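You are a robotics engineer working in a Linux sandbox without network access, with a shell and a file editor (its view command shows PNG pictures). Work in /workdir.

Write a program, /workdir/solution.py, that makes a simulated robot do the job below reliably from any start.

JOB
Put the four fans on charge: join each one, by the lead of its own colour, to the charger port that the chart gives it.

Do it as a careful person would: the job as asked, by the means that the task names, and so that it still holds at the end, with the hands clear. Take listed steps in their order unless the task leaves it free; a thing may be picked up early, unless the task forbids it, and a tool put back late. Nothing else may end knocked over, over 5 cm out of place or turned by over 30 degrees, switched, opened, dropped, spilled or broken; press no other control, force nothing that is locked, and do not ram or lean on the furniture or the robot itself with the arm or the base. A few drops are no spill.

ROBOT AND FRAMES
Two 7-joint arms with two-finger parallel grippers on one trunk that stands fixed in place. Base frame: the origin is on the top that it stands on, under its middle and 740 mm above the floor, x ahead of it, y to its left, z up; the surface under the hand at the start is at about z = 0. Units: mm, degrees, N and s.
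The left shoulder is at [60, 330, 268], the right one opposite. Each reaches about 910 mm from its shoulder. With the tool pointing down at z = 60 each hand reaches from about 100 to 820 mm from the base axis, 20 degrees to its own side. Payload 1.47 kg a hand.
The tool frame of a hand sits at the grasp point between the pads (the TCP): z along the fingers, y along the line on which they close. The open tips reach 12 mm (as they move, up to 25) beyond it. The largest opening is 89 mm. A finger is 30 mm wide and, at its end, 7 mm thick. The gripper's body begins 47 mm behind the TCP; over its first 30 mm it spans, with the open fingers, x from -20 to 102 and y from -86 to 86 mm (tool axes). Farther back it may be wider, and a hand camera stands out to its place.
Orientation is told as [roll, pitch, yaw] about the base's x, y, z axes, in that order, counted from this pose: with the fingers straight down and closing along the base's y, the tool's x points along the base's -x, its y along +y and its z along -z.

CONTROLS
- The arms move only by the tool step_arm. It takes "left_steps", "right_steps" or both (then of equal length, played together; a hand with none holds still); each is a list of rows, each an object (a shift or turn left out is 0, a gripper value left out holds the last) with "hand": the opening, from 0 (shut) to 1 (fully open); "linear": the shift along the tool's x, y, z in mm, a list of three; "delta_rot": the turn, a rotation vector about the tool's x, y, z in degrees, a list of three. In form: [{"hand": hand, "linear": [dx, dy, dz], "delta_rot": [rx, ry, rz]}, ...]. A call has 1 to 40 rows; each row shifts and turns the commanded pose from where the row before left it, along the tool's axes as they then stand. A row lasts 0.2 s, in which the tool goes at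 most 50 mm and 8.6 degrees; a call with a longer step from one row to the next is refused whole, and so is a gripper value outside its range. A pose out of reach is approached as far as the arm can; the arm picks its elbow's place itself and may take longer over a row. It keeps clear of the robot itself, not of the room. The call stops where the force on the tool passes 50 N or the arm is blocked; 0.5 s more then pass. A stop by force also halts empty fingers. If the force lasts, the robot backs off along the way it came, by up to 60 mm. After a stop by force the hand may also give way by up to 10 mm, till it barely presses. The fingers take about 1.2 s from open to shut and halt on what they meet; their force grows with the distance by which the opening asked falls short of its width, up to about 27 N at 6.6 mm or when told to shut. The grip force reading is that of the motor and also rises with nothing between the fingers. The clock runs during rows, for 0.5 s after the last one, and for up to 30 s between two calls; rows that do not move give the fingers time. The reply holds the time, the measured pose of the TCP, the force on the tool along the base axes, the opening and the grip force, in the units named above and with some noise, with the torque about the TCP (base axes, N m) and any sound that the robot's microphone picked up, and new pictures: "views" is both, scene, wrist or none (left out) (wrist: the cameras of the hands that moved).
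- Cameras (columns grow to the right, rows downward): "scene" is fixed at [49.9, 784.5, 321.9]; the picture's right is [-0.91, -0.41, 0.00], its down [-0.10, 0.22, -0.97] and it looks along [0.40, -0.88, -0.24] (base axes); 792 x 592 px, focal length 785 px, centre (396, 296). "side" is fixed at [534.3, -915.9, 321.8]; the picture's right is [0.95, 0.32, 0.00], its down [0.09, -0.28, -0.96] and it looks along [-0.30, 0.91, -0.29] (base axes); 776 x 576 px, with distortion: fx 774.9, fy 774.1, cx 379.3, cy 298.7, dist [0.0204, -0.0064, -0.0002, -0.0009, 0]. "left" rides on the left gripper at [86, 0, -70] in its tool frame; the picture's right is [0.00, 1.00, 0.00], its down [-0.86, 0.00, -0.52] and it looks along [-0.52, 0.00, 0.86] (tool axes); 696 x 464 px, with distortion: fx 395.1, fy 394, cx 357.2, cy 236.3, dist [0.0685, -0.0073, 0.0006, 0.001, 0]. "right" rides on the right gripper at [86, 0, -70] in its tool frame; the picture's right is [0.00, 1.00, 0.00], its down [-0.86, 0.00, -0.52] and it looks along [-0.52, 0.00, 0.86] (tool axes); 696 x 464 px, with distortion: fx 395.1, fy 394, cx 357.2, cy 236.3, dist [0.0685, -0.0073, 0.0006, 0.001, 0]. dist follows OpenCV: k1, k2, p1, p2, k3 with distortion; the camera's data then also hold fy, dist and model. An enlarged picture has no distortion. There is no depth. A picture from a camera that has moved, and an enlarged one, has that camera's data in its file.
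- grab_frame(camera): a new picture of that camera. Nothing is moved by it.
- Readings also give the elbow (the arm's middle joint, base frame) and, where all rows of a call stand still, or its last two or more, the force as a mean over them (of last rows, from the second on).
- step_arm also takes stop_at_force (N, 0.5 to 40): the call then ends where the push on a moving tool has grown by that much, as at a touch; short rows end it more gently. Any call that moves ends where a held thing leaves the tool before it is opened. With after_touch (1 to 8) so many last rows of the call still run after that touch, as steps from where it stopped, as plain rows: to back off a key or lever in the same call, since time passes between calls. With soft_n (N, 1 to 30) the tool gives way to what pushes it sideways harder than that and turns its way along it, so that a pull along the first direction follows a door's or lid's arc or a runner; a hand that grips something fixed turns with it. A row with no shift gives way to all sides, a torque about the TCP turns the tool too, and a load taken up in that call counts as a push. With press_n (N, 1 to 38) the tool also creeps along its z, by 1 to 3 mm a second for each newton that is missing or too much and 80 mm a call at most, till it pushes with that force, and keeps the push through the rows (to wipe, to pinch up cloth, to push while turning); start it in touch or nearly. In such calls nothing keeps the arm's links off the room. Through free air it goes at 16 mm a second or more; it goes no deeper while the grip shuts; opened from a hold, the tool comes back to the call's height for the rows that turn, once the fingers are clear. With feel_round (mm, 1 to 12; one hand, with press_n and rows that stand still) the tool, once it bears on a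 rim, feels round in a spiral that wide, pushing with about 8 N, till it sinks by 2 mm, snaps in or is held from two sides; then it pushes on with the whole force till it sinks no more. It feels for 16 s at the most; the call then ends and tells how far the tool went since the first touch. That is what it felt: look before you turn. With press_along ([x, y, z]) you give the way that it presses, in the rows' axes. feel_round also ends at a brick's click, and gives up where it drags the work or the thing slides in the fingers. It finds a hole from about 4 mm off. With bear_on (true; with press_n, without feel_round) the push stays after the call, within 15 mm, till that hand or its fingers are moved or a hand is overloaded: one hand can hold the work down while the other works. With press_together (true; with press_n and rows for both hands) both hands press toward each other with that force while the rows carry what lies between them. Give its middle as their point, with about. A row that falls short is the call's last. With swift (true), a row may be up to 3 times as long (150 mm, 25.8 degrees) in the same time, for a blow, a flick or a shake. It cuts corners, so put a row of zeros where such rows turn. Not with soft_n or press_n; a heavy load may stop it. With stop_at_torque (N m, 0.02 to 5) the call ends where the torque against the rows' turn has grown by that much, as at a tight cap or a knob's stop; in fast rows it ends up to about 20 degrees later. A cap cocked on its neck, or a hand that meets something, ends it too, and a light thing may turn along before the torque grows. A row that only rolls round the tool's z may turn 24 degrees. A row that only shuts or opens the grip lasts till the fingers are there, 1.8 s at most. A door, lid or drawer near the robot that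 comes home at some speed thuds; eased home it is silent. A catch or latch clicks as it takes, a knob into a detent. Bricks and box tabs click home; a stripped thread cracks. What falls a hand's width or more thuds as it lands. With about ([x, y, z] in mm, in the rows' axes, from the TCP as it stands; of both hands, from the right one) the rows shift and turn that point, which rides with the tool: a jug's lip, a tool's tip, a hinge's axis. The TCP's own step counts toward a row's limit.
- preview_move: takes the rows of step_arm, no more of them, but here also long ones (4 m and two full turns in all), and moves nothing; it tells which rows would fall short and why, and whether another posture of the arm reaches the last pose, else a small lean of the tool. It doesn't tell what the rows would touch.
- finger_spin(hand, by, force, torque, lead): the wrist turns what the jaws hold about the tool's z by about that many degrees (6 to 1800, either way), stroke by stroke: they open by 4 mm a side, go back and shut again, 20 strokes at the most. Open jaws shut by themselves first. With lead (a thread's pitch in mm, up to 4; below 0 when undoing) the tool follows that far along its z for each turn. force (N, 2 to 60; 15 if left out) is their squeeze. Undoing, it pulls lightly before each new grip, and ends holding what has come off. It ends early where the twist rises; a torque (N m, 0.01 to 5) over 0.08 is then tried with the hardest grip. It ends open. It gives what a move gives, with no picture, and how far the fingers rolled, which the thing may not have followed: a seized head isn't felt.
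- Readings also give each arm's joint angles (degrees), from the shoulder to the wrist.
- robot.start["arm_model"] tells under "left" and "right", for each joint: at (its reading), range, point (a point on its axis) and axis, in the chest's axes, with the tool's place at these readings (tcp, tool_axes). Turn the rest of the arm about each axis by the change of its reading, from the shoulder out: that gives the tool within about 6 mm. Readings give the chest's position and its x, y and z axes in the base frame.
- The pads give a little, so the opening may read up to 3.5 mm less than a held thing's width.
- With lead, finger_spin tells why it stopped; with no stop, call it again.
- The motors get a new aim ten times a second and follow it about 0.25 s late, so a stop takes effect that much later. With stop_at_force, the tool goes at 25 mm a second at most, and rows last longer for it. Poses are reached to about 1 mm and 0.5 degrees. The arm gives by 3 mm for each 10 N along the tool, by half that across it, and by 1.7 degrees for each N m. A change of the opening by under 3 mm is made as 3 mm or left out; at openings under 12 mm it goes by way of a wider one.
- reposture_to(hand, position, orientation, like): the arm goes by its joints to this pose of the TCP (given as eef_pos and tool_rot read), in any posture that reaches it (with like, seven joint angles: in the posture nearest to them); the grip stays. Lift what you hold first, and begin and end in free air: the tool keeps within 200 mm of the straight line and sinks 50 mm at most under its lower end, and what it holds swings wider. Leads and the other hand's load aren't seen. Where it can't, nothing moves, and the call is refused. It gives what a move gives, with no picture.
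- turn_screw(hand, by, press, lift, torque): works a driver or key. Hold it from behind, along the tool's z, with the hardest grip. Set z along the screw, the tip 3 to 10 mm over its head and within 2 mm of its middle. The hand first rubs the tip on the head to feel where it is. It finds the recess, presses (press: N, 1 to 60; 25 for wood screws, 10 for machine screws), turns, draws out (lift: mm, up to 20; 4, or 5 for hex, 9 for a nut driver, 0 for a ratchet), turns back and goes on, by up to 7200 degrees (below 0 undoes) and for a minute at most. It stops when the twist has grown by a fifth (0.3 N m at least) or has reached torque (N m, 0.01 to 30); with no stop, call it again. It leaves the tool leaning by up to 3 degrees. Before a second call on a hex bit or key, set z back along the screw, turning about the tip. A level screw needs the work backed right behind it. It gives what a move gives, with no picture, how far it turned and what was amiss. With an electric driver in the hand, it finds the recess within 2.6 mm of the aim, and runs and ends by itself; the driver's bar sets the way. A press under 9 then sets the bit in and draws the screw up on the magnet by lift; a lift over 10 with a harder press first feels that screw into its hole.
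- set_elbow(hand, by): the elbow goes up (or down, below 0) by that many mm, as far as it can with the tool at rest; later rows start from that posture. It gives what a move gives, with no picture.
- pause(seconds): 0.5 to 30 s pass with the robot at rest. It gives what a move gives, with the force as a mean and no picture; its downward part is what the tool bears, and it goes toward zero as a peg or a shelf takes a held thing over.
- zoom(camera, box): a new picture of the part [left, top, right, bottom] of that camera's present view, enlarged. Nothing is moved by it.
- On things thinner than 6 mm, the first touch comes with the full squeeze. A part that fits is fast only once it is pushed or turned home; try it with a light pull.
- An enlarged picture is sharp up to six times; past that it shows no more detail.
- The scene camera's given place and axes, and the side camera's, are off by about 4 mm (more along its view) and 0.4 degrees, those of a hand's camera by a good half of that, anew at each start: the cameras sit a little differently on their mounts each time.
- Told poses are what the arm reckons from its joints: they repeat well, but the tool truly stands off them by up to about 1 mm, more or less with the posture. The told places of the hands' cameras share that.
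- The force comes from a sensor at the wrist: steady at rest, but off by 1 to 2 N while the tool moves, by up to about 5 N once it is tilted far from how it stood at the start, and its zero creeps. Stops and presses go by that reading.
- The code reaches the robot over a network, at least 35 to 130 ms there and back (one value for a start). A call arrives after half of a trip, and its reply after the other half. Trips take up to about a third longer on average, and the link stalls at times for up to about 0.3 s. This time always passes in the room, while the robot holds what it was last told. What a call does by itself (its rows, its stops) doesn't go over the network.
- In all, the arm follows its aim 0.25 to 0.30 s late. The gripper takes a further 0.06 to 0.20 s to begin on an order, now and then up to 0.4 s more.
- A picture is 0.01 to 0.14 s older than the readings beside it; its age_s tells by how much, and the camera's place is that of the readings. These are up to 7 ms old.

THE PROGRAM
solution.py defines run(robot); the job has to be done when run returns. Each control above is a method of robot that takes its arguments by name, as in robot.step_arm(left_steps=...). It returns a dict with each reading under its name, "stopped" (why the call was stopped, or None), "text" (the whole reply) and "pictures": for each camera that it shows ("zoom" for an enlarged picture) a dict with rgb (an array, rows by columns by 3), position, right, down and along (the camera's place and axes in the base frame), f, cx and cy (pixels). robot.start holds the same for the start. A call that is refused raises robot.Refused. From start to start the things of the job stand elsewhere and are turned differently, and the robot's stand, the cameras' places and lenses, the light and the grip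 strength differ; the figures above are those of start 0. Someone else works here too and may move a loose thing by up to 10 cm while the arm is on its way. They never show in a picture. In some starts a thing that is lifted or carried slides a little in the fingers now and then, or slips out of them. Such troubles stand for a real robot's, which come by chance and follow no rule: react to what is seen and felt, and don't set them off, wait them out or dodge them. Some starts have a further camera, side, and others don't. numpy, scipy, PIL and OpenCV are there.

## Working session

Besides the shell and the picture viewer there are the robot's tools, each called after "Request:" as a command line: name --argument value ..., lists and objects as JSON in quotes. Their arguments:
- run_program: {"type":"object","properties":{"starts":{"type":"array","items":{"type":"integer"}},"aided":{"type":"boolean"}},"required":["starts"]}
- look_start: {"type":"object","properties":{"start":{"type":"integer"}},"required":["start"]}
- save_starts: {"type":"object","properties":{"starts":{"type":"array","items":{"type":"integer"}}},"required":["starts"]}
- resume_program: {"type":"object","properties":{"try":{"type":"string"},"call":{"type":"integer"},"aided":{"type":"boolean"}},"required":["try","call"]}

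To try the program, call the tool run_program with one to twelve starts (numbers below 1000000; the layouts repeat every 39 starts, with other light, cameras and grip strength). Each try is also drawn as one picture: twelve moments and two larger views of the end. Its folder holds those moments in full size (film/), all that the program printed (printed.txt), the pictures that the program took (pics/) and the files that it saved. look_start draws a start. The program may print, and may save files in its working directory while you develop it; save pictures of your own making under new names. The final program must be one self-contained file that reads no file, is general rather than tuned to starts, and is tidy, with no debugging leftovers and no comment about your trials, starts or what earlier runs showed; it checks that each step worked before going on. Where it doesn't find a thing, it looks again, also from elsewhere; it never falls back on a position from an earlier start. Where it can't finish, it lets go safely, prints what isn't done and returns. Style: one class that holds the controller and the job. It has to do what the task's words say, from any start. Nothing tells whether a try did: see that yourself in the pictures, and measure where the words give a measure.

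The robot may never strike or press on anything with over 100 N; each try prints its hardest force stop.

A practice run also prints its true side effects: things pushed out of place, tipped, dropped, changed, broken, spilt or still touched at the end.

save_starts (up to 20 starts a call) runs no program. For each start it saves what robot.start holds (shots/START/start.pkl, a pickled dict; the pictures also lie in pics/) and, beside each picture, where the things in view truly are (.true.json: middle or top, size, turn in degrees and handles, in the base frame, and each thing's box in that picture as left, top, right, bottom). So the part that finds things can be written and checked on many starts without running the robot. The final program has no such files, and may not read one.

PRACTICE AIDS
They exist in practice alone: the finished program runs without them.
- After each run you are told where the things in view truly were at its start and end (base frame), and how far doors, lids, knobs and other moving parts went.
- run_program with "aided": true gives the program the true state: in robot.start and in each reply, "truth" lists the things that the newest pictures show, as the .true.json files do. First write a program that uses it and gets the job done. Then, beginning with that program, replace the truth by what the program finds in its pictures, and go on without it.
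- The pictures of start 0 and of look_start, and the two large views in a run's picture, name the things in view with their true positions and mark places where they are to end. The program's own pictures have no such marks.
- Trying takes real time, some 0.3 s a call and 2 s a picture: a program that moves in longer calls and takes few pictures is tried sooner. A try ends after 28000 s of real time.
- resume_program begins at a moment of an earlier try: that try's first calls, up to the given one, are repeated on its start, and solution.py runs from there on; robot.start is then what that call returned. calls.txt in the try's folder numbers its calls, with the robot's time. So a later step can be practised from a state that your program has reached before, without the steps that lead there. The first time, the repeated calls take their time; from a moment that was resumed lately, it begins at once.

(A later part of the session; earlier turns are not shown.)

View /workdir/v/o.png

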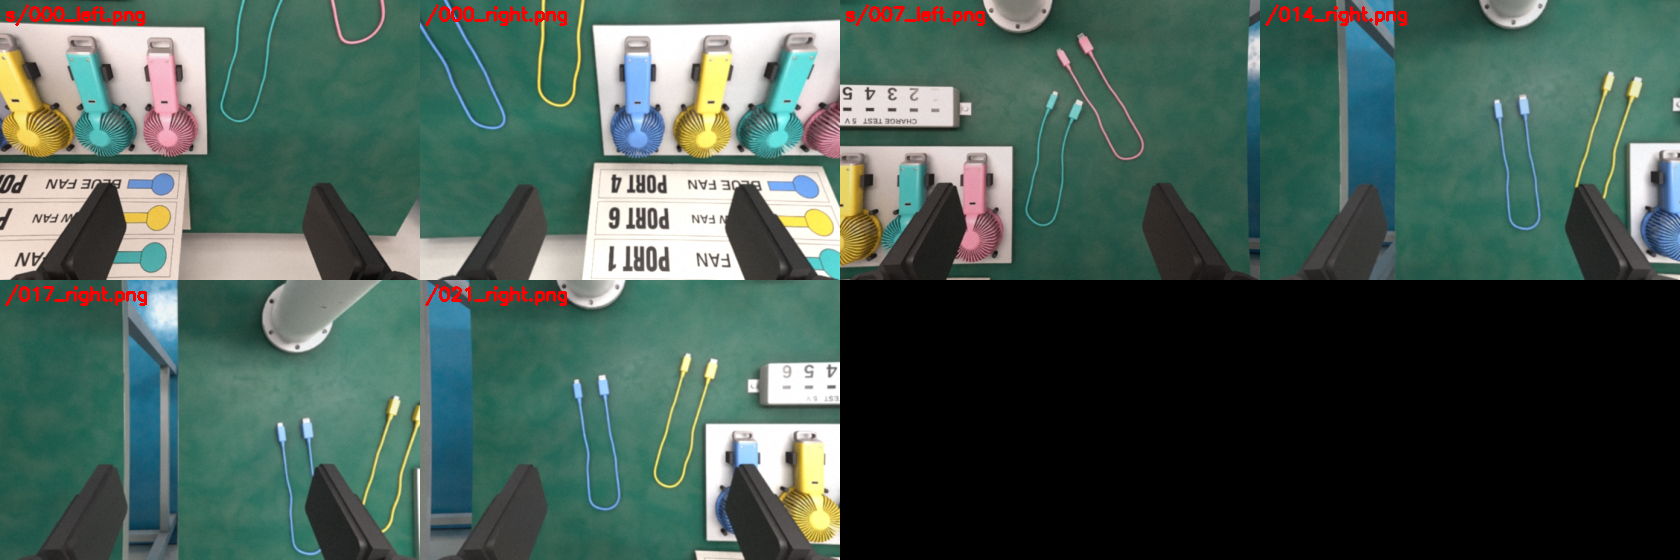

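```bash
cd /workdir && wc -l src/*.py solution.py && cat src/a_head.py
```

```text
   228 src/a_head.py
   355 src/b2_things.py
   167 src/b_see.py
   441 src/c_move.py
   674 src/d_job.py
  1865 solution.py
  3730 total
"""Puts four hand fans on charge, each by the lead of its colour, at the port that the chart names.

The hand cameras find the fans, the charger, the chart and the plugs. A plug is pinched by its
sides with the hand aslant, turned nose down, measured in the fingers against its socket and
pushed home until it snaps. Lengths are in mm, forces in N; angles are in radians unless named
otherwise.
"""
from contextlib import suppress
from itertools import compress, islice
from types import SimpleNamespace as Record

import cv2
import numpy as np
from scipy.ndimage import gaussian_filter1d
from scipy.optimize import least_squares
from scipy.sparse.csgraph import dijkstra
from scipy.spatial import ConvexHull, cKDTree
from scipy.spatial.transform import Rotation

HANDS = ("left", "right")
SIDE = {"left": 1, "right": -1}
UP = np.array([0.0, 0.0, 1.0])
FINGERS_DOWN = np.diag([-1.0, 1.0, -1.0])

# For each colour: its range of hue (degrees), its least saturation, and the weights of red, green
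# and blue that make it stand out from the bench and from grey things.
COLOURS = {"pink": Record(hue=(310, 365), saturation=0.17, weights=(1.0, -1.0, 0.0)),
           "teal": Record(hue=(176, 192), saturation=0.33, weights=(-1.0, 0.0, 1.0)),
           "yellow": Record(hue=(34, 68), saturation=0.33, weights=(0.5, 0.5, -1.0)),
           "blue": Record(hue=(207, 235), saturation=0.28, weights=(0.0, -1.0, 1.0))}

# A plug's frame lies in the middle of its body's front face: x towards the nose, and z upwards as
# it lay on the bench, flat or on its side. "slot" is the breadth and length of its socket.
PLUGS = {"large": Record(width=17.0, nose=9.0, slot=(5.6, 13.3)),
         "small": Record(width=13.0, nose=6.5, slot=(5.0, 10.9))}
BODY_LENGTH, BODY_THICKNESS, BODY_ROUNDING, BOOT_LENGTH, CORD_THICKNESS = 28.0, 9.0, 2.0, 10.0, 3.5
PORT_COUNT, PORT_PITCH, CHARGER_TOP = 6, 36.0, 30.0
CHARGER_HALF, PORT_OFFSET = (36.0, 120.0), 10.0
FAN_TOP, FAN_HEAD_OFFSET, FAN_HEAD_RADIUS, HANDLE_LENGTH, HANDLE_HALF_WIDTH = 42.2, 56.0, 46.0, 65.0, 17.5
# The chart leans back; its rows are counted up from its foot, their icons left of its middle.
CHART_LEAN, CHART_HALF_WIDTH, CHART_LENGTH = np.radians(31.0), 211.0, 310.0
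CHART_ROWS, ICON_OFFSET, DIGIT_HEIGHT = (51.5, 110.5, 170.0, 229.0), 166.0, 34.0
DIGITS = {1: "...### ###### ###### ..#### ..#### ..#### ..#### ..#### ..#### ..####",
          2: ".####. ###### ##..## ##..## ...### ..###. ..##.. .##... ###### ######",
          3: ".####. ###### ##..## ....## ..###. ..#### ....## ##..## ###### .####.",
          4: "..###. ..###. .####. .####. .#.##. ##.##. ###### ###### ...##. ...##.",
          5: "###### ###### ##.... #####. ###### ....## ....## ##..## ###### .####.",
          6: ".####. ###### ##..## ##.... #####. ###### ##..## ##..## ###### .####."}

FULL_OPENING = 88.8
FINGER_HALF_WIDTH, FINGER_TIP = 15.0, 25.0
# The edges of the open finger at +y that its hand's camera sees against the background.
FINGER_EDGES = np.array([[(-14.1, 44.64, -10), (-14.1, 44.64, 8)], [(-11, 44.64, 11.02), (12, 44.64, 11.02)],
                         [(15, 47.5, 11.31), (15, 51.5, 11.31)], [(15, 52.57, 10), (15, 52.57, -1)],
                         [(12, 55.67, -8), (12, 55.67, -22)]])
# How far the fingers slant down to a lying plug, and how high the hand hovers over its work.
SEATING_TILTS, CARRYING_TILTS = np.radians([27.0, 32.0, 38.0, 45.0]), np.radians([60.0, 90.0, 35.0, 20.0])
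PICK_HOVER, SOCKET_HOVER, NOSE_HOVER = 70.0, 110.0, 6.0
# How far behind a plug's front face the fingers stay, and how far back they may bear at the most.
FRONT_LEFT_FREE, REARMOST_GRIP = 3.5, 23.0
# How far a plug may be taken from the socket of its other end, with its lead still slack.
SLACK_REACH = 330.0
# The robot keeps a hand this far from the axis of its arm's column, and by a margin more from the other's.
COLUMN_KEEP_OUT, OTHER_ARM_MARGIN = 84.0, 20.0
# Where a slot is felt for: aside, and along the direction that the camera measures worst.
PROBES = np.array([(0, 0), (0, 1.2), (0, -1.2), (0, 2.4), (0, -2.4), (1.1, 0.6), (-1.1, -0.6),
                   (1.1, -0.6), (-1.1, 0.6), (0, 3.6), (0, -3.6)])
PROBING_FORCE, SEATING_FORCE = 7.0, 21.0
MOST_ATTEMPTS, MOST_SWEEPS = 12, 3
# The cost of a plan up to which it counts as easy.
EASY_COST = 2.2
EASY_POSTURE = np.radians([60.0, 0.0, -40.0, 125.0, 0.0, 80.0])
NO_POSTURES = np.empty((0, 7)), np.empty(0)


# ---------------------------------------------------------------------------------------------
# Geometry

def unit(vector):
    vector = np.asarray(vector, float)
    return vector / np.linalg.norm(vector, axis=-1, keepdims=True)


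def level(angle):
    """The level unit vector at this angle from the base's x."""
    return np.array([np.cos(angle), np.sin(angle), 0.0])


def frame(x, z):
    """The axes (as columns) with this x and with z as near as can be to the given one."""
    x = unit(x)
    y = unit(np.cross(z, x))
    return np.stack([x, y, np.cross(x, y)], 1)


def upright(heading):
    return frame(level(heading), UP)


def heading_of(vector):
    return np.arctan2(vector[1], vector[0])


def turn(vector):
    return Rotation.from_rotvec(vector).as_matrix()


def turn_between(first, second):
    """The rotation vector, in the first frame's axes, that takes it to the second."""
    return Rotation.from_matrix(first.T @ second).as_rotvec()


def compose(outer, inner):
    """The pose inner, given in the frame of the pose outer, in the frame that outer is given in."""
    return changed(inner, place=outer.place + outer.axes @ inner.place, axes=outer.axes @ inner.axes)


def inverted(pose):
    return Record(place=-pose.place @ pose.axes, axes=pose.axes.T)


def changed(record, **fields):
    return Record(**{**vars(record), **fields})


def prism(middle, half, axes=None, rounding=0.0):
    """An obstacle: a box whose outline in x and y is grown by the rounding."""
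    return np.concatenate([middle, half, [rounding], (np.eye(3) if axes is None else axes).ravel()])


def distance_to(prisms, points):
    """The signed distance from each point to the nearest prism."""
    nearest = np.full(points.shape[:-1], np.inf)
    for solid in prisms:
        gap = np.abs((points - solid[:3]) @ solid[7:].reshape(3, 3)) - solid[3:6]
        flat = (np.hypot(np.maximum(gap[..., 0], 0), np.maximum(gap[..., 1], 0))
                + np.minimum(np.maximum(gap[..., 0], gap[..., 1]), 0) - solid[6])
        nearest = np.minimum(nearest, np.hypot(np.maximum(flat, 0), np.maximum(gap[..., 2], 0))
                             + np.minimum(np.maximum(flat, gap[..., 2]), 0))
    return nearest


# ---------------------------------------------------------------------------------------------
# The arm

def arm_chain(model, chest, chest_axes):
    """The joints of one arm in the base frame."""
    axes = unit(np.array(model["axis"]) @ chest_axes)
    cross = np.array([np.cross(np.eye(3), axis) for axis in axes])
    tool = np.array(model["tool_axes"]) @ chest_axes
    low, high = np.radians(model["range"]).T
    return Record(zero=np.radians(model["at"]), low=low, high=high, axes=axes, cross=cross,
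                  points=np.array(model["point"]) @ chest_axes + chest,
                  tcp=np.array(model["tcp"]) @ chest_axes + chest, tool=frame(tool[0], tool[2]))


def forward(chain, joints):
    """The TCP, the tool's axes, the joints' places and their axes, for any number of postures."""
    change = joints - chain.zero
    spin = np.broadcast_to(np.eye(3), joints.shape[:-1] + (3, 3))
    shift = np.zeros(joints.shape[:-1] + (3,))
    points, axes = [], []
    for i, cross in enumerate(chain.cross):
        points.append(spin @ chain.points[i] + shift)
        axes.append(spin @ chain.axes[i])
        angle = change[..., i, None, None]
        spin = spin @ (np.eye(3) + np.sin(angle) * cross + (1 - np.cos(angle)) * (cross @ cross))
        shift = points[-1] - spin @ chain.points[i]
    return spin @ chain.tcp + shift, spin @ chain.tool, np.stack(points, -2), np.stack(axes, -2)


def inverse(chain, joints, position, tool=None, rounds=25):
    """Moves each posture to the pose (to the position alone without tool); tells which arrived.

    The last joint is left free to pass its range.
    """
    for remaining in range(rounds, -1, -1):
        tcp, now, points, axes = forward(chain, joints)
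        error = (position - tcp) / 300
        jacobian = np.cross(axes, tcp[:, None] - points) / 300
        if tool is not None:
            twist = Rotation.from_matrix(tool @ now.swapaxes(1, 2)).as_rotvec()
            error, jacobian = np.hstack([error, twist]), np.concatenate([jacobian, axes], 2)
        arrived = np.linalg.norm(error, axis=1) < 1e-3
        if arrived.all() or not remaining:
            return joints, arrived
        damped = jacobian.swapaxes(1, 2) @ jacobian + 1e-3 * np.eye(error.shape[1])
        step = (jacobian @ np.linalg.solve(damped, error[..., None]))[..., 0]
        joints = joints + step * np.minimum(1, 0.5 / (np.abs(step).max(1, keepdims=True) + 1e-9))
        joints[:, :6] = np.clip(joints[:, :6], chain.low[:6], chain.high[:6])


def joint_margin(chain, joints):
    return np.minimum(joints - chain.low, chain.high - joints).min(-1)


def hand_spheres(opening):
    """Spheres (x, y, z, radius in the tool's frame) that cover the hand, with a margin."""
    half = opening / 2
    paired = [(x, half + 3.5, z, 3.5) for x in (-11.5, 0, 11.5) for z in (21.5, 8, -6)]
    paired += [(0, half + 7, 11, 7), (0, half + 8, -4, 9), (0, half + 17, -22, 14),
               (0, half / 2 + 35, -40, 14), (6, 24, -62, 30), (4, 22, -95, 35), (1, 14, -130, 41),
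               (-43, 9, -89, 19), (-43, 9, -109, 19)]
    single = [(93, 0, -81, 22), (72, 0, -97, 11), (52, 0, -110, 11),
              (0, 0, -170, 48), (0, 0, -210, 52), (0, 0, -250, 56)]
    return np.array(paired + [(x, -y, z, r) for x, y, z, r in paired] + single, float)


def arm_spheres(points):
    """The middles and radii of spheres that cover the forearm and the elbow."""
    elbow, wrist = points[..., 3, None, :], points[..., 5, None, :]
    share = np.array([0.0, 0.25, 0.5, 0.75, 1.0])[:, None]
    return wrist + share * (elbow - wrist), np.array([72.0, 68.0, 62.0, 75.0, 100.0])


def robot_solids(chains):
    """The robot's fixed parts: the mast between the arms and their columns."""
    lean = np.radians(15.0)
    pole = np.array([-np.sin(lean), 0, np.cos(lean)])
    solids = [prism([0, 0, 21], [0, 0, 21], rounding=56), prism([0, 0, 65], [0, 0, 25], rounding=48),
              prism([-18, 0, 99], [96, 30, 12]),
              prism(np.array([-3, 0, 110]) + 400 * pole, [0, 0, 400], frame(np.cross([0, 1, 0], pole), pole), 24)]
    for chain in chains:
        x, y, z = chain.points[0]
        solids += [prism([x, y, 6], [0, 0, 6], rounding=64), prism([x - 65, y, 35], [30, 25, 25]),
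                   prism([x, y, z / 2], [0, 0, z / 2], rounding=48),
                   prism([x, y, z - 5], [0, 0, 55], rounding=62)]
    return solids
```

```bash
cd /workdir && cat src/b_see.py
```

```text
# ---------------------------------------------------------------------------------------------
# Pictures

def as_view(picture):
    """A picture with its camera, as the robot tells it."""
    axes = frame(picture["right"], picture["along"])
    return Record(rgb=picture["rgb"].astype(np.float32) / 255, axes=axes,
                  place=np.array(picture["position"], float),
                  focal=np.array([picture["f"], picture.get("fy", picture["f"])]),
                  centre=np.array([picture["cx"], picture["cy"]]),
                  dist=np.array(picture.get("dist", np.zeros(5)), float))


def project(view, points):
    local = (points - view.place) @ view.axes
    depth = np.maximum(local[..., 2], 1.0)
    x, y = np.clip(local[..., 0] / depth, -1.8, 1.8), np.clip(local[..., 1] / depth, -1.8, 1.8)
    k1, k2, p1, p2, k3 = view.dist
    square = x * x + y * y
    gain = 1 + square * (k1 + square * (k2 + square * k3))
    bent = np.stack([x * gain + 2 * p1 * x * y + p2 * (square + 2 * x * x),
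                     y * gain + p1 * (square + 2 * y * y) + 2 * p2 * x * y], -1)
    return bent * view.focal + view.centre


def in_picture(view, pixels, border=0.0):
    size = np.array(view.rgb.shape[1::-1]) - 1
    return ((pixels >= border) & (pixels <= size - border)).all(-1)


def pixel_size(view, point):
    """How many mm a pixel covers at the point."""
    return max((point - view.place) @ view.axes[:, 2], 1.0) / view.focal[0]


def sample(image, pixels):
    """The image's values at a grid of pixels; zero outside."""
    pixels = pixels.astype(np.float32)
    return cv2.remap(image, pixels[..., 0], pixels[..., 1], cv2.INTER_LINEAR)


def grid(half, step):
    """The x of a grid's columns and the y of its rows, each as a grid."""
    return np.meshgrid(*(np.arange(-round(h / step), round(h / step) + 1) * step for h in half))


def rectify(view, middle, axes, half, step):
    """The view laid flat on a plane, and its points: columns run along the axes' x, rows along y."""
    xs, ys = grid(half, step)
    points = middle + xs[..., None] * axes[:, 0] + ys[..., None] * axes[:, 1]
    blur = max(0.5 * step / pixel_size(view, middle), 0.6)
    return sample(cv2.GaussianBlur(view.rgb, (0, 0), blur), project(view, points)), points


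def at_height(view, point, height):
    """Where the line of sight through the point has this height."""
    return view.place + (point - view.place) * (height - view.place[2]) / (point[..., 2:] - view.place[2])


def white_balance(images):
    """The gains that make the bright, nearly grey parts of the images grey."""
    pixels = np.concatenate([image.reshape(-1, 3) for image in images])
    top = pixels.max(1)
    grey = pixels[(top > 0.4) & (top < 0.97) & (pixels.min(1) > 0.8 * top)]
    return np.median(grey[:, 1:2] / grey, axis=0) if len(grey) > 500 else np.ones(3, np.float32)


def tint(rgb, colour):
    """How far each pixel leans to the colour; it is linear, so blurred edges keep their place."""
    return rgb @ np.float32(COLOURS[colour].weights)


def colour_mask(rgb, colour):
    hue, saturation, value = cv2.split(cv2.cvtColor(rgb, cv2.COLOR_RGB2HSV))
    low, high = COLOURS[colour].hue
    return ((hue - low) % 360 < high - low) & (saturation > COLOURS[colour].saturation) & (value > 0.15)


def white_mask(rgb):
    top = rgb.max(-1)
    grey = (rgb.min(-1) > 0.8 * top) & (top > 0.25)
    return grey & (top > 0.6 * np.percentile(top[grey], 90)) if grey.any() else grey


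def disc(radius):
    size = 2 * int(round(radius)) + 1
    return cv2.getStructuringElement(cv2.MORPH_ELLIPSE, (size, size))


def match_shape(mask, points, covers, reach, margin, headings):
    """The best place and heading of a flat shape on a rectified mask, and a score of at most 1.

    covers(x, y) tells the shape's footprint, which lies within the reach; around it, a band as
    wide as the margin has to be bare.
    """
    step = np.linalg.norm(points[0, 1] - points[0, 0])
    xs, ys = grid((reach + margin,) * 2, step)
    best = Record(score=-np.inf)
    for heading in headings:
        cos, sin = np.cos(heading), np.sin(heading)
        inside = covers(xs * cos + ys * sin, ys * cos - xs * sin)
        band = cv2.dilate(inside.astype(np.uint8), disc(margin / step)).astype(bool) & ~inside
        weights = (inside / inside.sum() - band / band.sum()).astype(np.float32)
        scores = cv2.filter2D(mask.astype(np.float32), -1, weights, borderType=cv2.BORDER_CONSTANT)
        at = np.unravel_index(scores.argmax(), scores.shape)
        if scores[at] > best.score:
            best = Record(score=float(scores[at]), place=points[at], heading=heading)
    return best


def edge_offsets(signal, pixels, normals, reach):
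    """How far along its normal from each pixel the signal falls most steeply, and how steeply."""
    steps = np.arange(-np.ceil(reach) - 2, np.ceil(reach) + 2.1, 0.5)
    profiles = sample(signal, pixels[:, None] + steps[:, None] * normals[:, None])
    fall = -gaussian_filter1d(profiles, 2.0, axis=1, order=1, mode="nearest")
    at = fall[:, 4:-4].argmax(1) + 4
    before, peak, after = (fall[np.arange(len(at)), at + i] for i in (-1, 0, 1))
    bend = np.minimum(before - 2 * peak + after, -1e-9)
    return steps[at] + 0.5 * np.clip(0.5 * (before - after) / bend, -0.5, 0.5), peak


def fit_outline(views, signal_of, outline, place, axes, spread, reaches):
    """Moves a rigid model until its outline lies where the pictures' signal falls; tells its new pose.

    outline(eye) gives points of the outline as seen from the eye, each with a second point just
    beside it that has the model to its right; all in the model's frame. spread is how far the
    model may be off (three shifts, three turns) and the reaches (mm) narrow the search in turn.
    "support" is the share of the outline that has found an edge.
    """
    def pixels_of(view, local, change):
        return project(view, place + (change[:3] + local @ turn(change[3:]).T) @ axes.T)

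    def misfit_in(view, signal, start, reach):
        local, beside = outline(((view.place - place) @ axes - start[:3]) @ turn(start[3:]))
        size = pixel_size(view, place + local.mean(0) @ axes.T)
        pixels = pixels_of(view, local, start)
        normals = unit(pixels_of(view, beside, start) - pixels) @ [[0, -1], [1, 0]]
        offsets, strength = edge_offsets(signal, pixels, normals, max(reach / size, 1.5))
        seen = in_picture(view, pixels, 3) & (strength > max(0.2 * np.percentile(strength, 75), 0.002))
        targets, slack = pixels + offsets[:, None] * normals, max(reach / size / 4, 0.4)

        def misfit(change):
            misses = ((pixels_of(view, local, change) - targets) * normals).sum(1) / slack
            return np.where(seen, np.sign(misses) * np.sqrt(np.log1p(misses ** 2)), 2.0)
        return misfit

    signals = [cv2.GaussianBlur(signal_of(view.rgb), (0, 0), 0.7) for view in views]
    spread, change = np.array(spread, float), np.zeros(6)
    for reach in reaches:
        misfits = [misfit_in(view, signal, change, reach) for view, signal in zip(views, signals)]
        solved = least_squares(lambda scaled: np.concatenate([misfit(scaled * spread) for misfit in misfits] + [scaled]),
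                               change / spread, method="lm")
        change = solved.x * spread
    support = (np.abs(solved.fun[:-6]) < 1.2).mean()
    return Record(place=place + axes @ change[:3], axes=axes @ turn(change[3:]), support=support)


def along_segments(starts, ends, spacing):
    """Points along the segments, and for each a point a little farther on."""
    points, beside = [], []
    for start, end in zip(starts, ends):
        count = max(int(np.linalg.norm(end - start) / spacing), 1)
        points.append(start + (np.arange(count)[:, None] + 0.5) / count * (end - start))
        beside.append(points[-1] + 0.2 * unit(end - start))
    return np.vstack(points), np.vstack(beside)
```

```bash
cd /workdir && cat src/b2_things.py
```

```text
# ---------------------------------------------------------------------------------------------
# Finding the things

def fitted_lens(lens):
    """The hand's camera where it truly sits, told by the open fingers in its picture; or None."""
    edges = (np.concatenate([FINGER_EDGES, FINGER_EDGES[:, ::-1] * [1, -1, 1]]) - lens.place) @ lens.axes
    outline = along_segments(edges[:, 0], edges[:, 1], 1.0)
    fit = fit_outline([lens], lambda rgb: -np.minimum(rgb.max(-1), 0.5), lambda eye: outline, lens.place, lens.axes,
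                      [2, 2, 4, 0.0015, 0.0015, 0.002], [7, 3, 1, 0.5])
    back = lens.axes @ fit.axes.T
    if fit.support < 0.75:
        return None
    return changed(lens, place=lens.place + back @ (lens.place - fit.place), axes=back @ lens.axes)


def slot_shade(rgb, socket):
    """What a slot lacks: colour on a fan, light on the charger."""
    return rgb.mean(-1) if socket.kind == "large" else np.maximum(tint(rgb, socket.colour), 0)


def fit_slot(view, slot):
    """The slot's exact pose from its outline, of which a lead may hide a part."""
    corners = np.array([(1, 1, 0), (1, -1, 0), (-1, -1, 0), (-1, 1, 0)]) * np.append(PLUGS[slot.kind].slot, 0) / 2
    outline = along_segments(corners, np.roll(corners, -1, 0), 0.4)
    fit = fit_outline([view], lambda rgb: -slot_shade(rgb, slot), lambda eye: outline, slot.place, slot.axes,
                      [1.5, 1.5, 1e-3, 1e-4, 1e-4, 0.02], [1.8, 1.0, 0.6])
    return changed(slot, **vars(fit))


def find_slot(view, socket, reach):
    """The socket's slot within the reach of where it is expected, or None."""
    half = np.array(PLUGS[socket.kind].slot) / 2
    step = float(np.clip(pixel_size(view, socket.place) / 2, 0.15, 0.3))
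    flat, points = rectify(view, socket.place, socket.axes, half + reach + 3, step)
    shade = slot_shade(flat, socket)
    shade = shade / max(np.percentile(shade, 60), 0.03)

    def mean_over(size, shift=(0, 0)):
        blurred = cv2.blur(shade, tuple(2 * int(length / 2 / step) + 1 for length in size))
        return np.roll(blurred, (int(round(shift[1] / step)), int(round(shift[0] / step))), (0, 1))

    sides = [mean_over((1.5, 2 * half[1] - 2), (sign * (half[0] + 1.3), 0)) for sign in (1, -1)]
    sides += [mean_over((2 * half[0] - 1, 1.5), (0, sign * (half[1] + 1.3))) for sign in (1, -1)]
    contrast = np.sort(sides, 0)[:3].mean(0) - mean_over(2 * half)
    contrast[np.linalg.norm(points - socket.place, axis=-1) > reach] = 0
    fits = []
    while contrast.max() > 0.08 and len(fits) < 4 and not any(fit.support > 0.85 for fit in fits):
        place = points[np.unravel_index(contrast.argmax(), contrast.shape)]
        fits.append(fit_slot(view, changed(socket, place=place)))
        fits[-1].contrast = contrast.max()  # DEBUG
        contrast[np.linalg.norm(points - place, axis=-1) < 3] = 0
    return max((fit for fit in fits if fit.support > 0.5), key=lambda fit: fit.support, default=None)


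def lead_lies_on(view, socket):
    """Whether a lead's colour shows where the plug's body has to come down."""
    half = np.array([BODY_THICKNESS, PLUGS[socket.kind].width]) / 2 - 0.5
    flat, _ = rectify(view, socket.place + UP * CORD_THICKNESS / 2, socket.axes, half, 0.25)
    colours = [colour for colour in COLOURS if socket.kind == "large" or colour != socket.colour]
    return np.any([colour_mask(flat, colour) for colour in colours], 0).mean() > 0.03


def own_lead_lies_on(view, socket):
    """Whether the plug's own lead lies where its body has to come down; on its fan it shows only by its edges."""
    step, half = 0.15, np.array([BODY_THICKNESS + 4, PLUGS[socket.kind].width + 5]) / 2
    flat, _ = rectify(view, socket.place + unit((socket.place - view.place) * [1, 1, 0]), socket.axes, half + 1.3, step)
    own = cv2.erode(np.uint8(colour_mask(flat, socket.colour)), disc(1.3 / step), borderValue=0) > 0
    if socket.kind == "large" or own.mean() < 0.02:
        log("      own", own.mean())  # DEBUG
        return own.mean() > 0.02
    slope = np.hypot(*np.gradient(cv2.GaussianBlur(np.log(flat.mean(-1) + 0.02), (0, 0), 0.3 / step), step))
    log("      own", own.mean(), np.percentile(slope[own], 97))  # DEBUG
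    return np.percentile(slope[own], 97) > 0.09


def meeting_point(sights, expected):
    """The point nearest to the lines of sight to a slot, at about the height where it is expected."""
    weights = [(np.eye(3) - np.outer(sight.ray, sight.ray)) * sight.support ** 4 for sight in sights]
    weights.append(0.04 * np.outer(UP, UP))
    places = [sight.place for sight in sights] + [expected]
    return np.linalg.solve(sum(weights), sum(weight @ place for weight, place in zip(weights, places)))


def fan_covers(x, y):
    """A fan's footprint about its socket."""
    return (((x > -HANDLE_LENGTH) & (x < FAN_HEAD_OFFSET) & (np.abs(y) < HANDLE_HALF_WIDTH))
            | (np.hypot(x - FAN_HEAD_OFFSET, y) < FAN_HEAD_RADIUS))


def seen_middle(view, height):
    """The point of this height in the middle of the view."""
    return at_height(view, view.place + view.axes[:, 2], height)


def find_fan(view, colour):
    """The socket of the fan of this colour, or None."""
    flat, points = rectify(view, seen_middle(view, FAN_TOP), np.eye(3), (360, 360), 3.0)
    reach = FAN_HEAD_OFFSET + FAN_HEAD_RADIUS
    rough = match_shape(colour_mask(flat, colour), points, fan_covers, reach, 15, np.radians(np.arange(0, 360, 10)))
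    flat, points = rectify(view, rough.place, np.eye(3), (135, 135), 1.2)
    fan = match_shape(colour_mask(flat, colour), points, fan_covers, reach, 8,
                      rough.heading + np.radians(np.arange(-7, 8)))
    if fan.score < 0.7:
        return None
    socket = Record(kind="small", colour=colour, place=fan.place, axes=upright(fan.heading))
    slot = find_slot(view, socket, 11)
    return slot if slot and slot.support > 0.7 else socket


def find_ports(view):
    """The charger's sockets in the order of their numbers, or None.

    They are numbered from left to right as seen from the wider side of the row.
    """
    def covers(x, y):
        return (np.abs(x) < CHARGER_HALF[0]) & (np.abs(y) < CHARGER_HALF[1])

    flat, points = rectify(view, seen_middle(view, CHARGER_TOP), np.eye(3), (360, 360), 3.0)
    box = match_shape(white_mask(flat), points, covers, np.hypot(*CHARGER_HALF), 18, np.radians(np.arange(0, 180, 4)))
    along = ((PORT_COUNT - 1) / 2 - np.arange(PORT_COUNT)) * PORT_PITCH
    for heading in (box.heading, box.heading + np.pi):
        axes = upright(heading)
        slots = [find_slot(view, Record(kind="large", place=box.place + axes @ [PORT_OFFSET, y, 0], axes=axes), 11)
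                 for y in along]
        places = np.array([slot.place if slot else box.place for slot in slots])
        good = np.array([slot is not None for slot in slots])
        while good.sum() >= PORT_COUNT - 2:
            slope, middle = np.polyfit(along[good], places[good], 1)
            row = middle + along[:, None] * slope
            misses = np.linalg.norm(places - row, axis=1) * good
            if misses.max() < 1.0 and abs(np.linalg.norm(slope) - 1) < 0.03:
                axes = upright(heading_of(slope) - np.pi / 2)
                return [Record(kind="large", place=place, axes=axes) for place in row]
            good[misses.argmax()] = False
    return None


def chart_axes(heading):
    """The axes of a chart that leans back towards the heading: x to the right, y down its face."""
    up = level(heading) * np.sin(CHART_LEAN) + UP * np.cos(CHART_LEAN)
    right = np.cross(level(heading), UP)
    return np.stack([right, -up, np.cross(up, right)], 1)


def read_digit(ink):
    """The digit that the mask is most like, and how well they agree."""
    def blurred(mask):
        return cv2.GaussianBlur(cv2.resize(np.float32(mask), (18, 30), interpolation=cv2.INTER_AREA), (0, 0), 1.2).ravel()

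    likeness = {digit: np.corrcoef(blurred(ink), blurred([[c == "#" for c in row] for row in rows.split()]))[0, 1]
                for digit, rows in DIGITS.items()}
    digit = max(likeness, key=likeness.get)
    return digit, likeness[digit]


def last_glyph(view, middle, axes):
    """The mask of the last large glyph in a row of the chart and its height over the row's middle."""
    step = 0.6
    grey = rectify(view, middle + axes[:, 0] * 125, axes, (78, 26), step)[0].mean(-1)
    ink = grey < (np.percentile(grey, 8) + np.percentile(grey, 80)) / 2
    _, labels, stats, _ = cv2.connectedComponentsWithStats(ink.astype(np.uint8))
    glyphs = [(left, top, wide, tall, label) for label, (left, top, wide, tall, _) in enumerate(stats)
              if label and abs(tall * step - DIGIT_HEIGHT) < 5 and wide * step > 7 and 0 < top < len(ink) - tall]
    if len(glyphs) < 2 or max(glyphs)[2] * step > 0.8 * DIGIT_HEIGHT or max(glyphs)[0] * step < 95:
        return None
    left, top, wide, tall, label = max(glyphs)
    return labels[top:top + tall, left:left + wide] == label, (len(ink) / 2 - top - tall / 2) * step


def read_chart(view, foot, heading):
    """The chart near this foot and heading: its true ones and each colour's port; or None."""
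    def icon_covers(x, y):
        return (np.hypot(x, y) < 20) | ((x > 0) & (x < 63) & (np.abs(y) < 8))

    axes = chart_axes(heading)
    for _ in range(3):
        flat, points = rectify(view, foot - axes[:, 1] * CHART_LENGTH / 2, axes, (380, 260), 1.5)
        icons = {colour: match_shape(colour_mask(flat, colour), points, icon_covers, 65, 6, [0]) for colour in COLOURS}
        rows = dict(zip(sorted(icons, key=lambda colour: icons[colour].place[2]), CHART_ROWS))
        feet = np.array([at_height(view, icons[colour].place, row * np.cos(CHART_LEAN)) + axes[:, 1] * row
                         for colour, row in rows.items()])
        corner = np.median(feet, 0)
        foot = corner + axes[:, 0] * ICON_OFFSET
    if min(icon.score for icon in icons.values()) < 0.5 or np.abs(feet - corner).max() > 25:
        return None
    middle = corner - axes[:, 1] * np.mean(CHART_ROWS)
    readings = []
    for heading in heading + np.radians(np.arange(-24, 25, 1.5)):
        axes = chart_axes(heading)
        foot = middle + axes @ [ICON_OFFSET, np.mean(CHART_ROWS), 0]
        glyphs = [last_glyph(view, foot - axes[:, 1] * row, axes) for row in rows.values()]
        if None not in glyphs:
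            ports, likeness = zip(*(read_digit(ink) for ink, _ in glyphs))
            if min(likeness) > 0.6 and len(set(ports)) == len(ports):
                readings.append(Record(foot=foot, heading=heading, ports=dict(zip(rows, ports)),
                                       misfit=np.abs([rise for _, rise in glyphs]).sum()))
    return min(readings, key=lambda reading: reading.misfit, default=None)


def lying_plug(colour, kind, flat, middle, heading):
    """A plug that lies on the bench with the middle of its body over this point."""
    across, height = (PLUGS[kind].width, BODY_THICKNESS)[::1 if flat else -1]
    return Record(colour=colour, kind=kind, flat=flat, across=across, height=height, along=0.0, plug=None,
                  place=np.append(middle[:2], height / 2) + level(heading) * BODY_LENGTH / 2, axes=upright(heading))


def body_middle(plug):
    return plug.place - plug.axes[:, 0] * BODY_LENGTH / 2


def fit_plug(views, guess, spread, reaches):
    """The plug's pose from the outline of its body, less the part behind its boot."""
    half = np.array([BODY_LENGTH, guess.across, guess.height]) / 2 - BODY_ROUNDING
    middle = np.array([-BODY_LENGTH / 2, 0, 0])
    corners = middle + half * (2 * np.array(list(np.ndindex(2, 2, 2))) - 1)
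    around = np.array([(0, np.cos(a), np.sin(a)) for a in np.radians(np.arange(0, 360, 15))])

    def outline(eye):
        rims = np.vstack([corner + BODY_ROUNDING * around @ frame(corner - eye, [1, 0.01, 0.02]).T for corner in corners])
        sight = frame(middle - eye, [1, 0.01, 0.02])
        flat = (rims - eye) @ sight
        hull = rims[ConvexHull(flat[:, 1:] / flat[:, :1]).vertices]
        points, beside = along_segments(hull, np.roll(hull, -1, 0), 0.8)
        clear = (points[:, 0] > BODY_ROUNDING - BODY_LENGTH) | (np.abs(points @ sight[:, 1]) > 4.3)
        return points[clear], beside[clear]

    fit = fit_outline(views, lambda rgb: tint(rgb, guess.colour), outline, guess.place, guess.axes, spread, reaches)
    return changed(guess, **vars(fit))


def fit_lying(view, guess):
    """The pose of a plug that lies on the bench, from a guess that is a few mm off at most."""
    return fit_plug([view], guess, [3, 3, 0.1, 0.005, 0.005, 0.1], [3.5, 1.8, 1.0])


def fit_askew(views, guess):
    """A plug that its lead may have rolled or propped up, in the pose that the fingers will roll it to."""
    fits = [fit_plug(views, changed(guess, axes=guess.axes @ turn([roll, 0, 0])), [3, 3, 3, 0.3, 0.15, 0.1], [3.5, 1.8, 1.0, 0.6])
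            for roll in (0.0, -0.6, 0.6)]
    fit = max(fits, key=lambda fit: fit.support + 0.05 * (fit is fits[0]))
    way = fit.axes[:, 0] * [1, 1, abs(fit.axes[2, 0]) > 0.035]
    flat = guess.flat == (abs(fit.axes[2, 2]) > abs(fit.axes[2, 1]))
    plug = changed(lying_plug(guess.colour, guess.kind, flat, fit.place, 0.0), axes=frame(way, UP), support=fit.support)
    middle, resting = body_middle(fit), np.abs(plug.axes[2]) @ [BODY_LENGTH, 0, plug.height] / 2
    plug.raw = np.degrees(np.arcsin(fit.axes[2, :2])), middle[2] - resting  # DEBUG
    if middle[2] < resting + 2.5:
        middle = at_height(views[0], middle, resting)
    return changed(plug, place=middle + plug.axes[:, 0] * BODY_LENGTH / 2)


def plug_covers(x, y):
    """The footprint of a plug of middling width with its boot, about the middle of its body."""
    behind = -BODY_LENGTH / 2 - x
    return (((np.abs(x) < BODY_LENGTH / 2) & (np.abs(y) < 7.0))
            | ((behind >= 0) & (behind < BOOT_LENGTH + 6) & (np.abs(y) < 3.3 - behind / 10)))


def lead_mask(flat, colour):
    """Where a lead is in a view rectified to mm; glare leaves only the rim of a plug coloured."""
    red, green, blue = cv2.split(flat)
    faded_pink = (colour == "pink") & (green > 0.75) & (np.minimum(red, blue) > 1.045 * green)
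    mask = np.uint8(colour_mask(flat, colour) | faded_pink)
    washed_out = cv2.morphologyEx(mask, cv2.MORPH_CLOSE, disc(10)) & (flat.min(-1) > 0.55)
    return cv2.morphologyEx(mask | washed_out, cv2.MORPH_CLOSE, disc(1))


def plug_shapes(view, colour, middle, half):
    """The places and headings of the patches of this colour that are shaped like a plug."""
    flat, points = rectify(view, np.append(middle[:2], BODY_THICKNESS * 0.75), np.eye(3), half, 1.0)
    mask = lead_mask(flat, colour)
    thick = cv2.morphologyEx(mask, cv2.MORPH_OPEN, disc(3))
    _, labels, stats, centres = cv2.connectedComponentsWithStats(thick)
    for label, (column, row) in enumerate(centres.astype(int)):
        if not label or stats[label, cv2.CC_STAT_AREA] > 1500:
            continue
        near = np.s_[max(row - 60, 0):row + 61, max(column - 60, 0):column + 61]
        left = labels[near] == label
        while left.sum() > 90:
            own = mask[near] & cv2.dilate(left.astype(np.uint8), disc(18))
            shape = match_shape(own, points[near], plug_covers, 30, 4, np.radians(np.arange(0, 360, 8)))
            x, y, _ = np.moveaxis((points[near] - shape.place) @ upright(shape.heading), -1, 0)
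            body = (np.abs(x + 4) < 22) & (np.abs(y) < 11)
            if shape.score < 0.35 or not (left & body).any():
                break
            yield shape
            left &= ~body
            mask[near][body] = 0


def find_plugs(view, colour, kinds, middle, half):
    """The plugs of this colour and these kinds on the bench, within the half sizes of the middle.

    On their sides the kinds look alike, and the first of them is assumed.
    """
    found = []
    for shape in plug_shapes(view, colour, middle, half):
        size = pixel_size(view, shape.place)
        guesses = [(kind, True) for kind in kinds] + [(kinds[0], False)]
        fits = [fit_lying(view, lying_plug(colour, kind, flat, shape.place, shape.heading)) for kind, flat in guesses]
        best = max(fits, key=lambda fit: fit.support + 0.1 * fit.flat)
        best.all = np.array([f.support for f in fits])  # DEBUG
        ends = project(view, best.place - np.outer([0, BODY_LENGTH], best.axes[:, 0]))
        if best.support > 0.55 and in_picture(view, ends, 6 / size).all():
            found.append(best)
    return found


def coloured_points(view, colours):
    """Points of the bench that are hidden from the camera by things of these colours."""
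    flat, points = rectify(view, seen_middle(view, CORD_THICKNESS), np.eye(3), (380, 400), 1.5)
    mask = np.any([colour_mask(flat, colour) for colour in colours], 0)
    return points[cv2.medianBlur(mask.astype(np.uint8), 3) > 0]


def lead_points(views, colour, middle, fan):
    """Points in space that have the lead's colour in all the views, the fan of that colour aside."""
    def off_the_fan(view, points):
        x, y, _ = np.moveaxis((at_height(view, points, FAN_TOP - 12) - fan.place) @ fan.axes, -1, 0)
        return ~np.any([fan_covers(x + dx, y + dy) for dx in (-14, 0, 14) for dy in (-14, 0, 14)], 0)

    masks = []
    for view in views:
        flat, points = rectify(view, np.append(middle[:2], 0), np.eye(3), (330, 330), 1.0)
        masks.append(np.float32(lead_mask(flat, colour) & off_the_fan(view, points)))
    lines = at_height(views[0], points[masks[0] > 0], np.arange(0.0, 130, 1.5)[:, None, None])
    if not lines.size:
        return np.empty((0, 3))
    agreement = np.ones(lines.shape[:2])
    for view, mask in zip(views[1:], masks[1:]):
        agreement *= sample(cv2.GaussianBlur(mask, (0, 0), 1.5), (at_height(view, lines, 0) - points[0, 0])[..., :2])
    best = agreement.argmax(0)
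    return lines[best, np.arange(len(best))][agreement.max(0) > 0.2]


def cord_pieces(points, end):
    """Level pieces of a lead, as things to pinch, each with its distance from the end along the lead."""
    _, kept = np.unique(np.floor(points / 2.5), axis=0, return_index=True)
    points = points[kept]
    tree = cKDTree(points)
    along = dijkstra(tree.sparse_distance_matrix(tree, 11.0).tocsr(), indices=tree.query(end)[1])
    along = np.minimum(along, 100 + 2 * np.linalg.norm(points - end, axis=1))
    pieces = []
    for index in np.argsort(along):
        near = np.array(tree.query_ball_point(points[index], 15.0))
        middle = points[near].mean(0)
        if len(near) < 10 or any(np.linalg.norm(middle - body_middle(piece)) < 14 for piece in pieces):
            continue
        _, spread, (way, _, _) = np.linalg.svd(points[near] - middle, full_matrices=False)
        if spread[0] > 1.5 * spread[1] and abs(way[2]) < 0.5:
            heading = heading_of(way * -np.sign((points[near] - middle) @ way @ (along[near] - along[index]) + 1e-9))
            pieces.append(Record(place=middle + level(heading) * BODY_LENGTH / 2, axes=upright(heading),
                                 flat=True, across=CORD_THICKNESS, height=CORD_THICKNESS, along=along[index], plug=None))
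    return pieces
```

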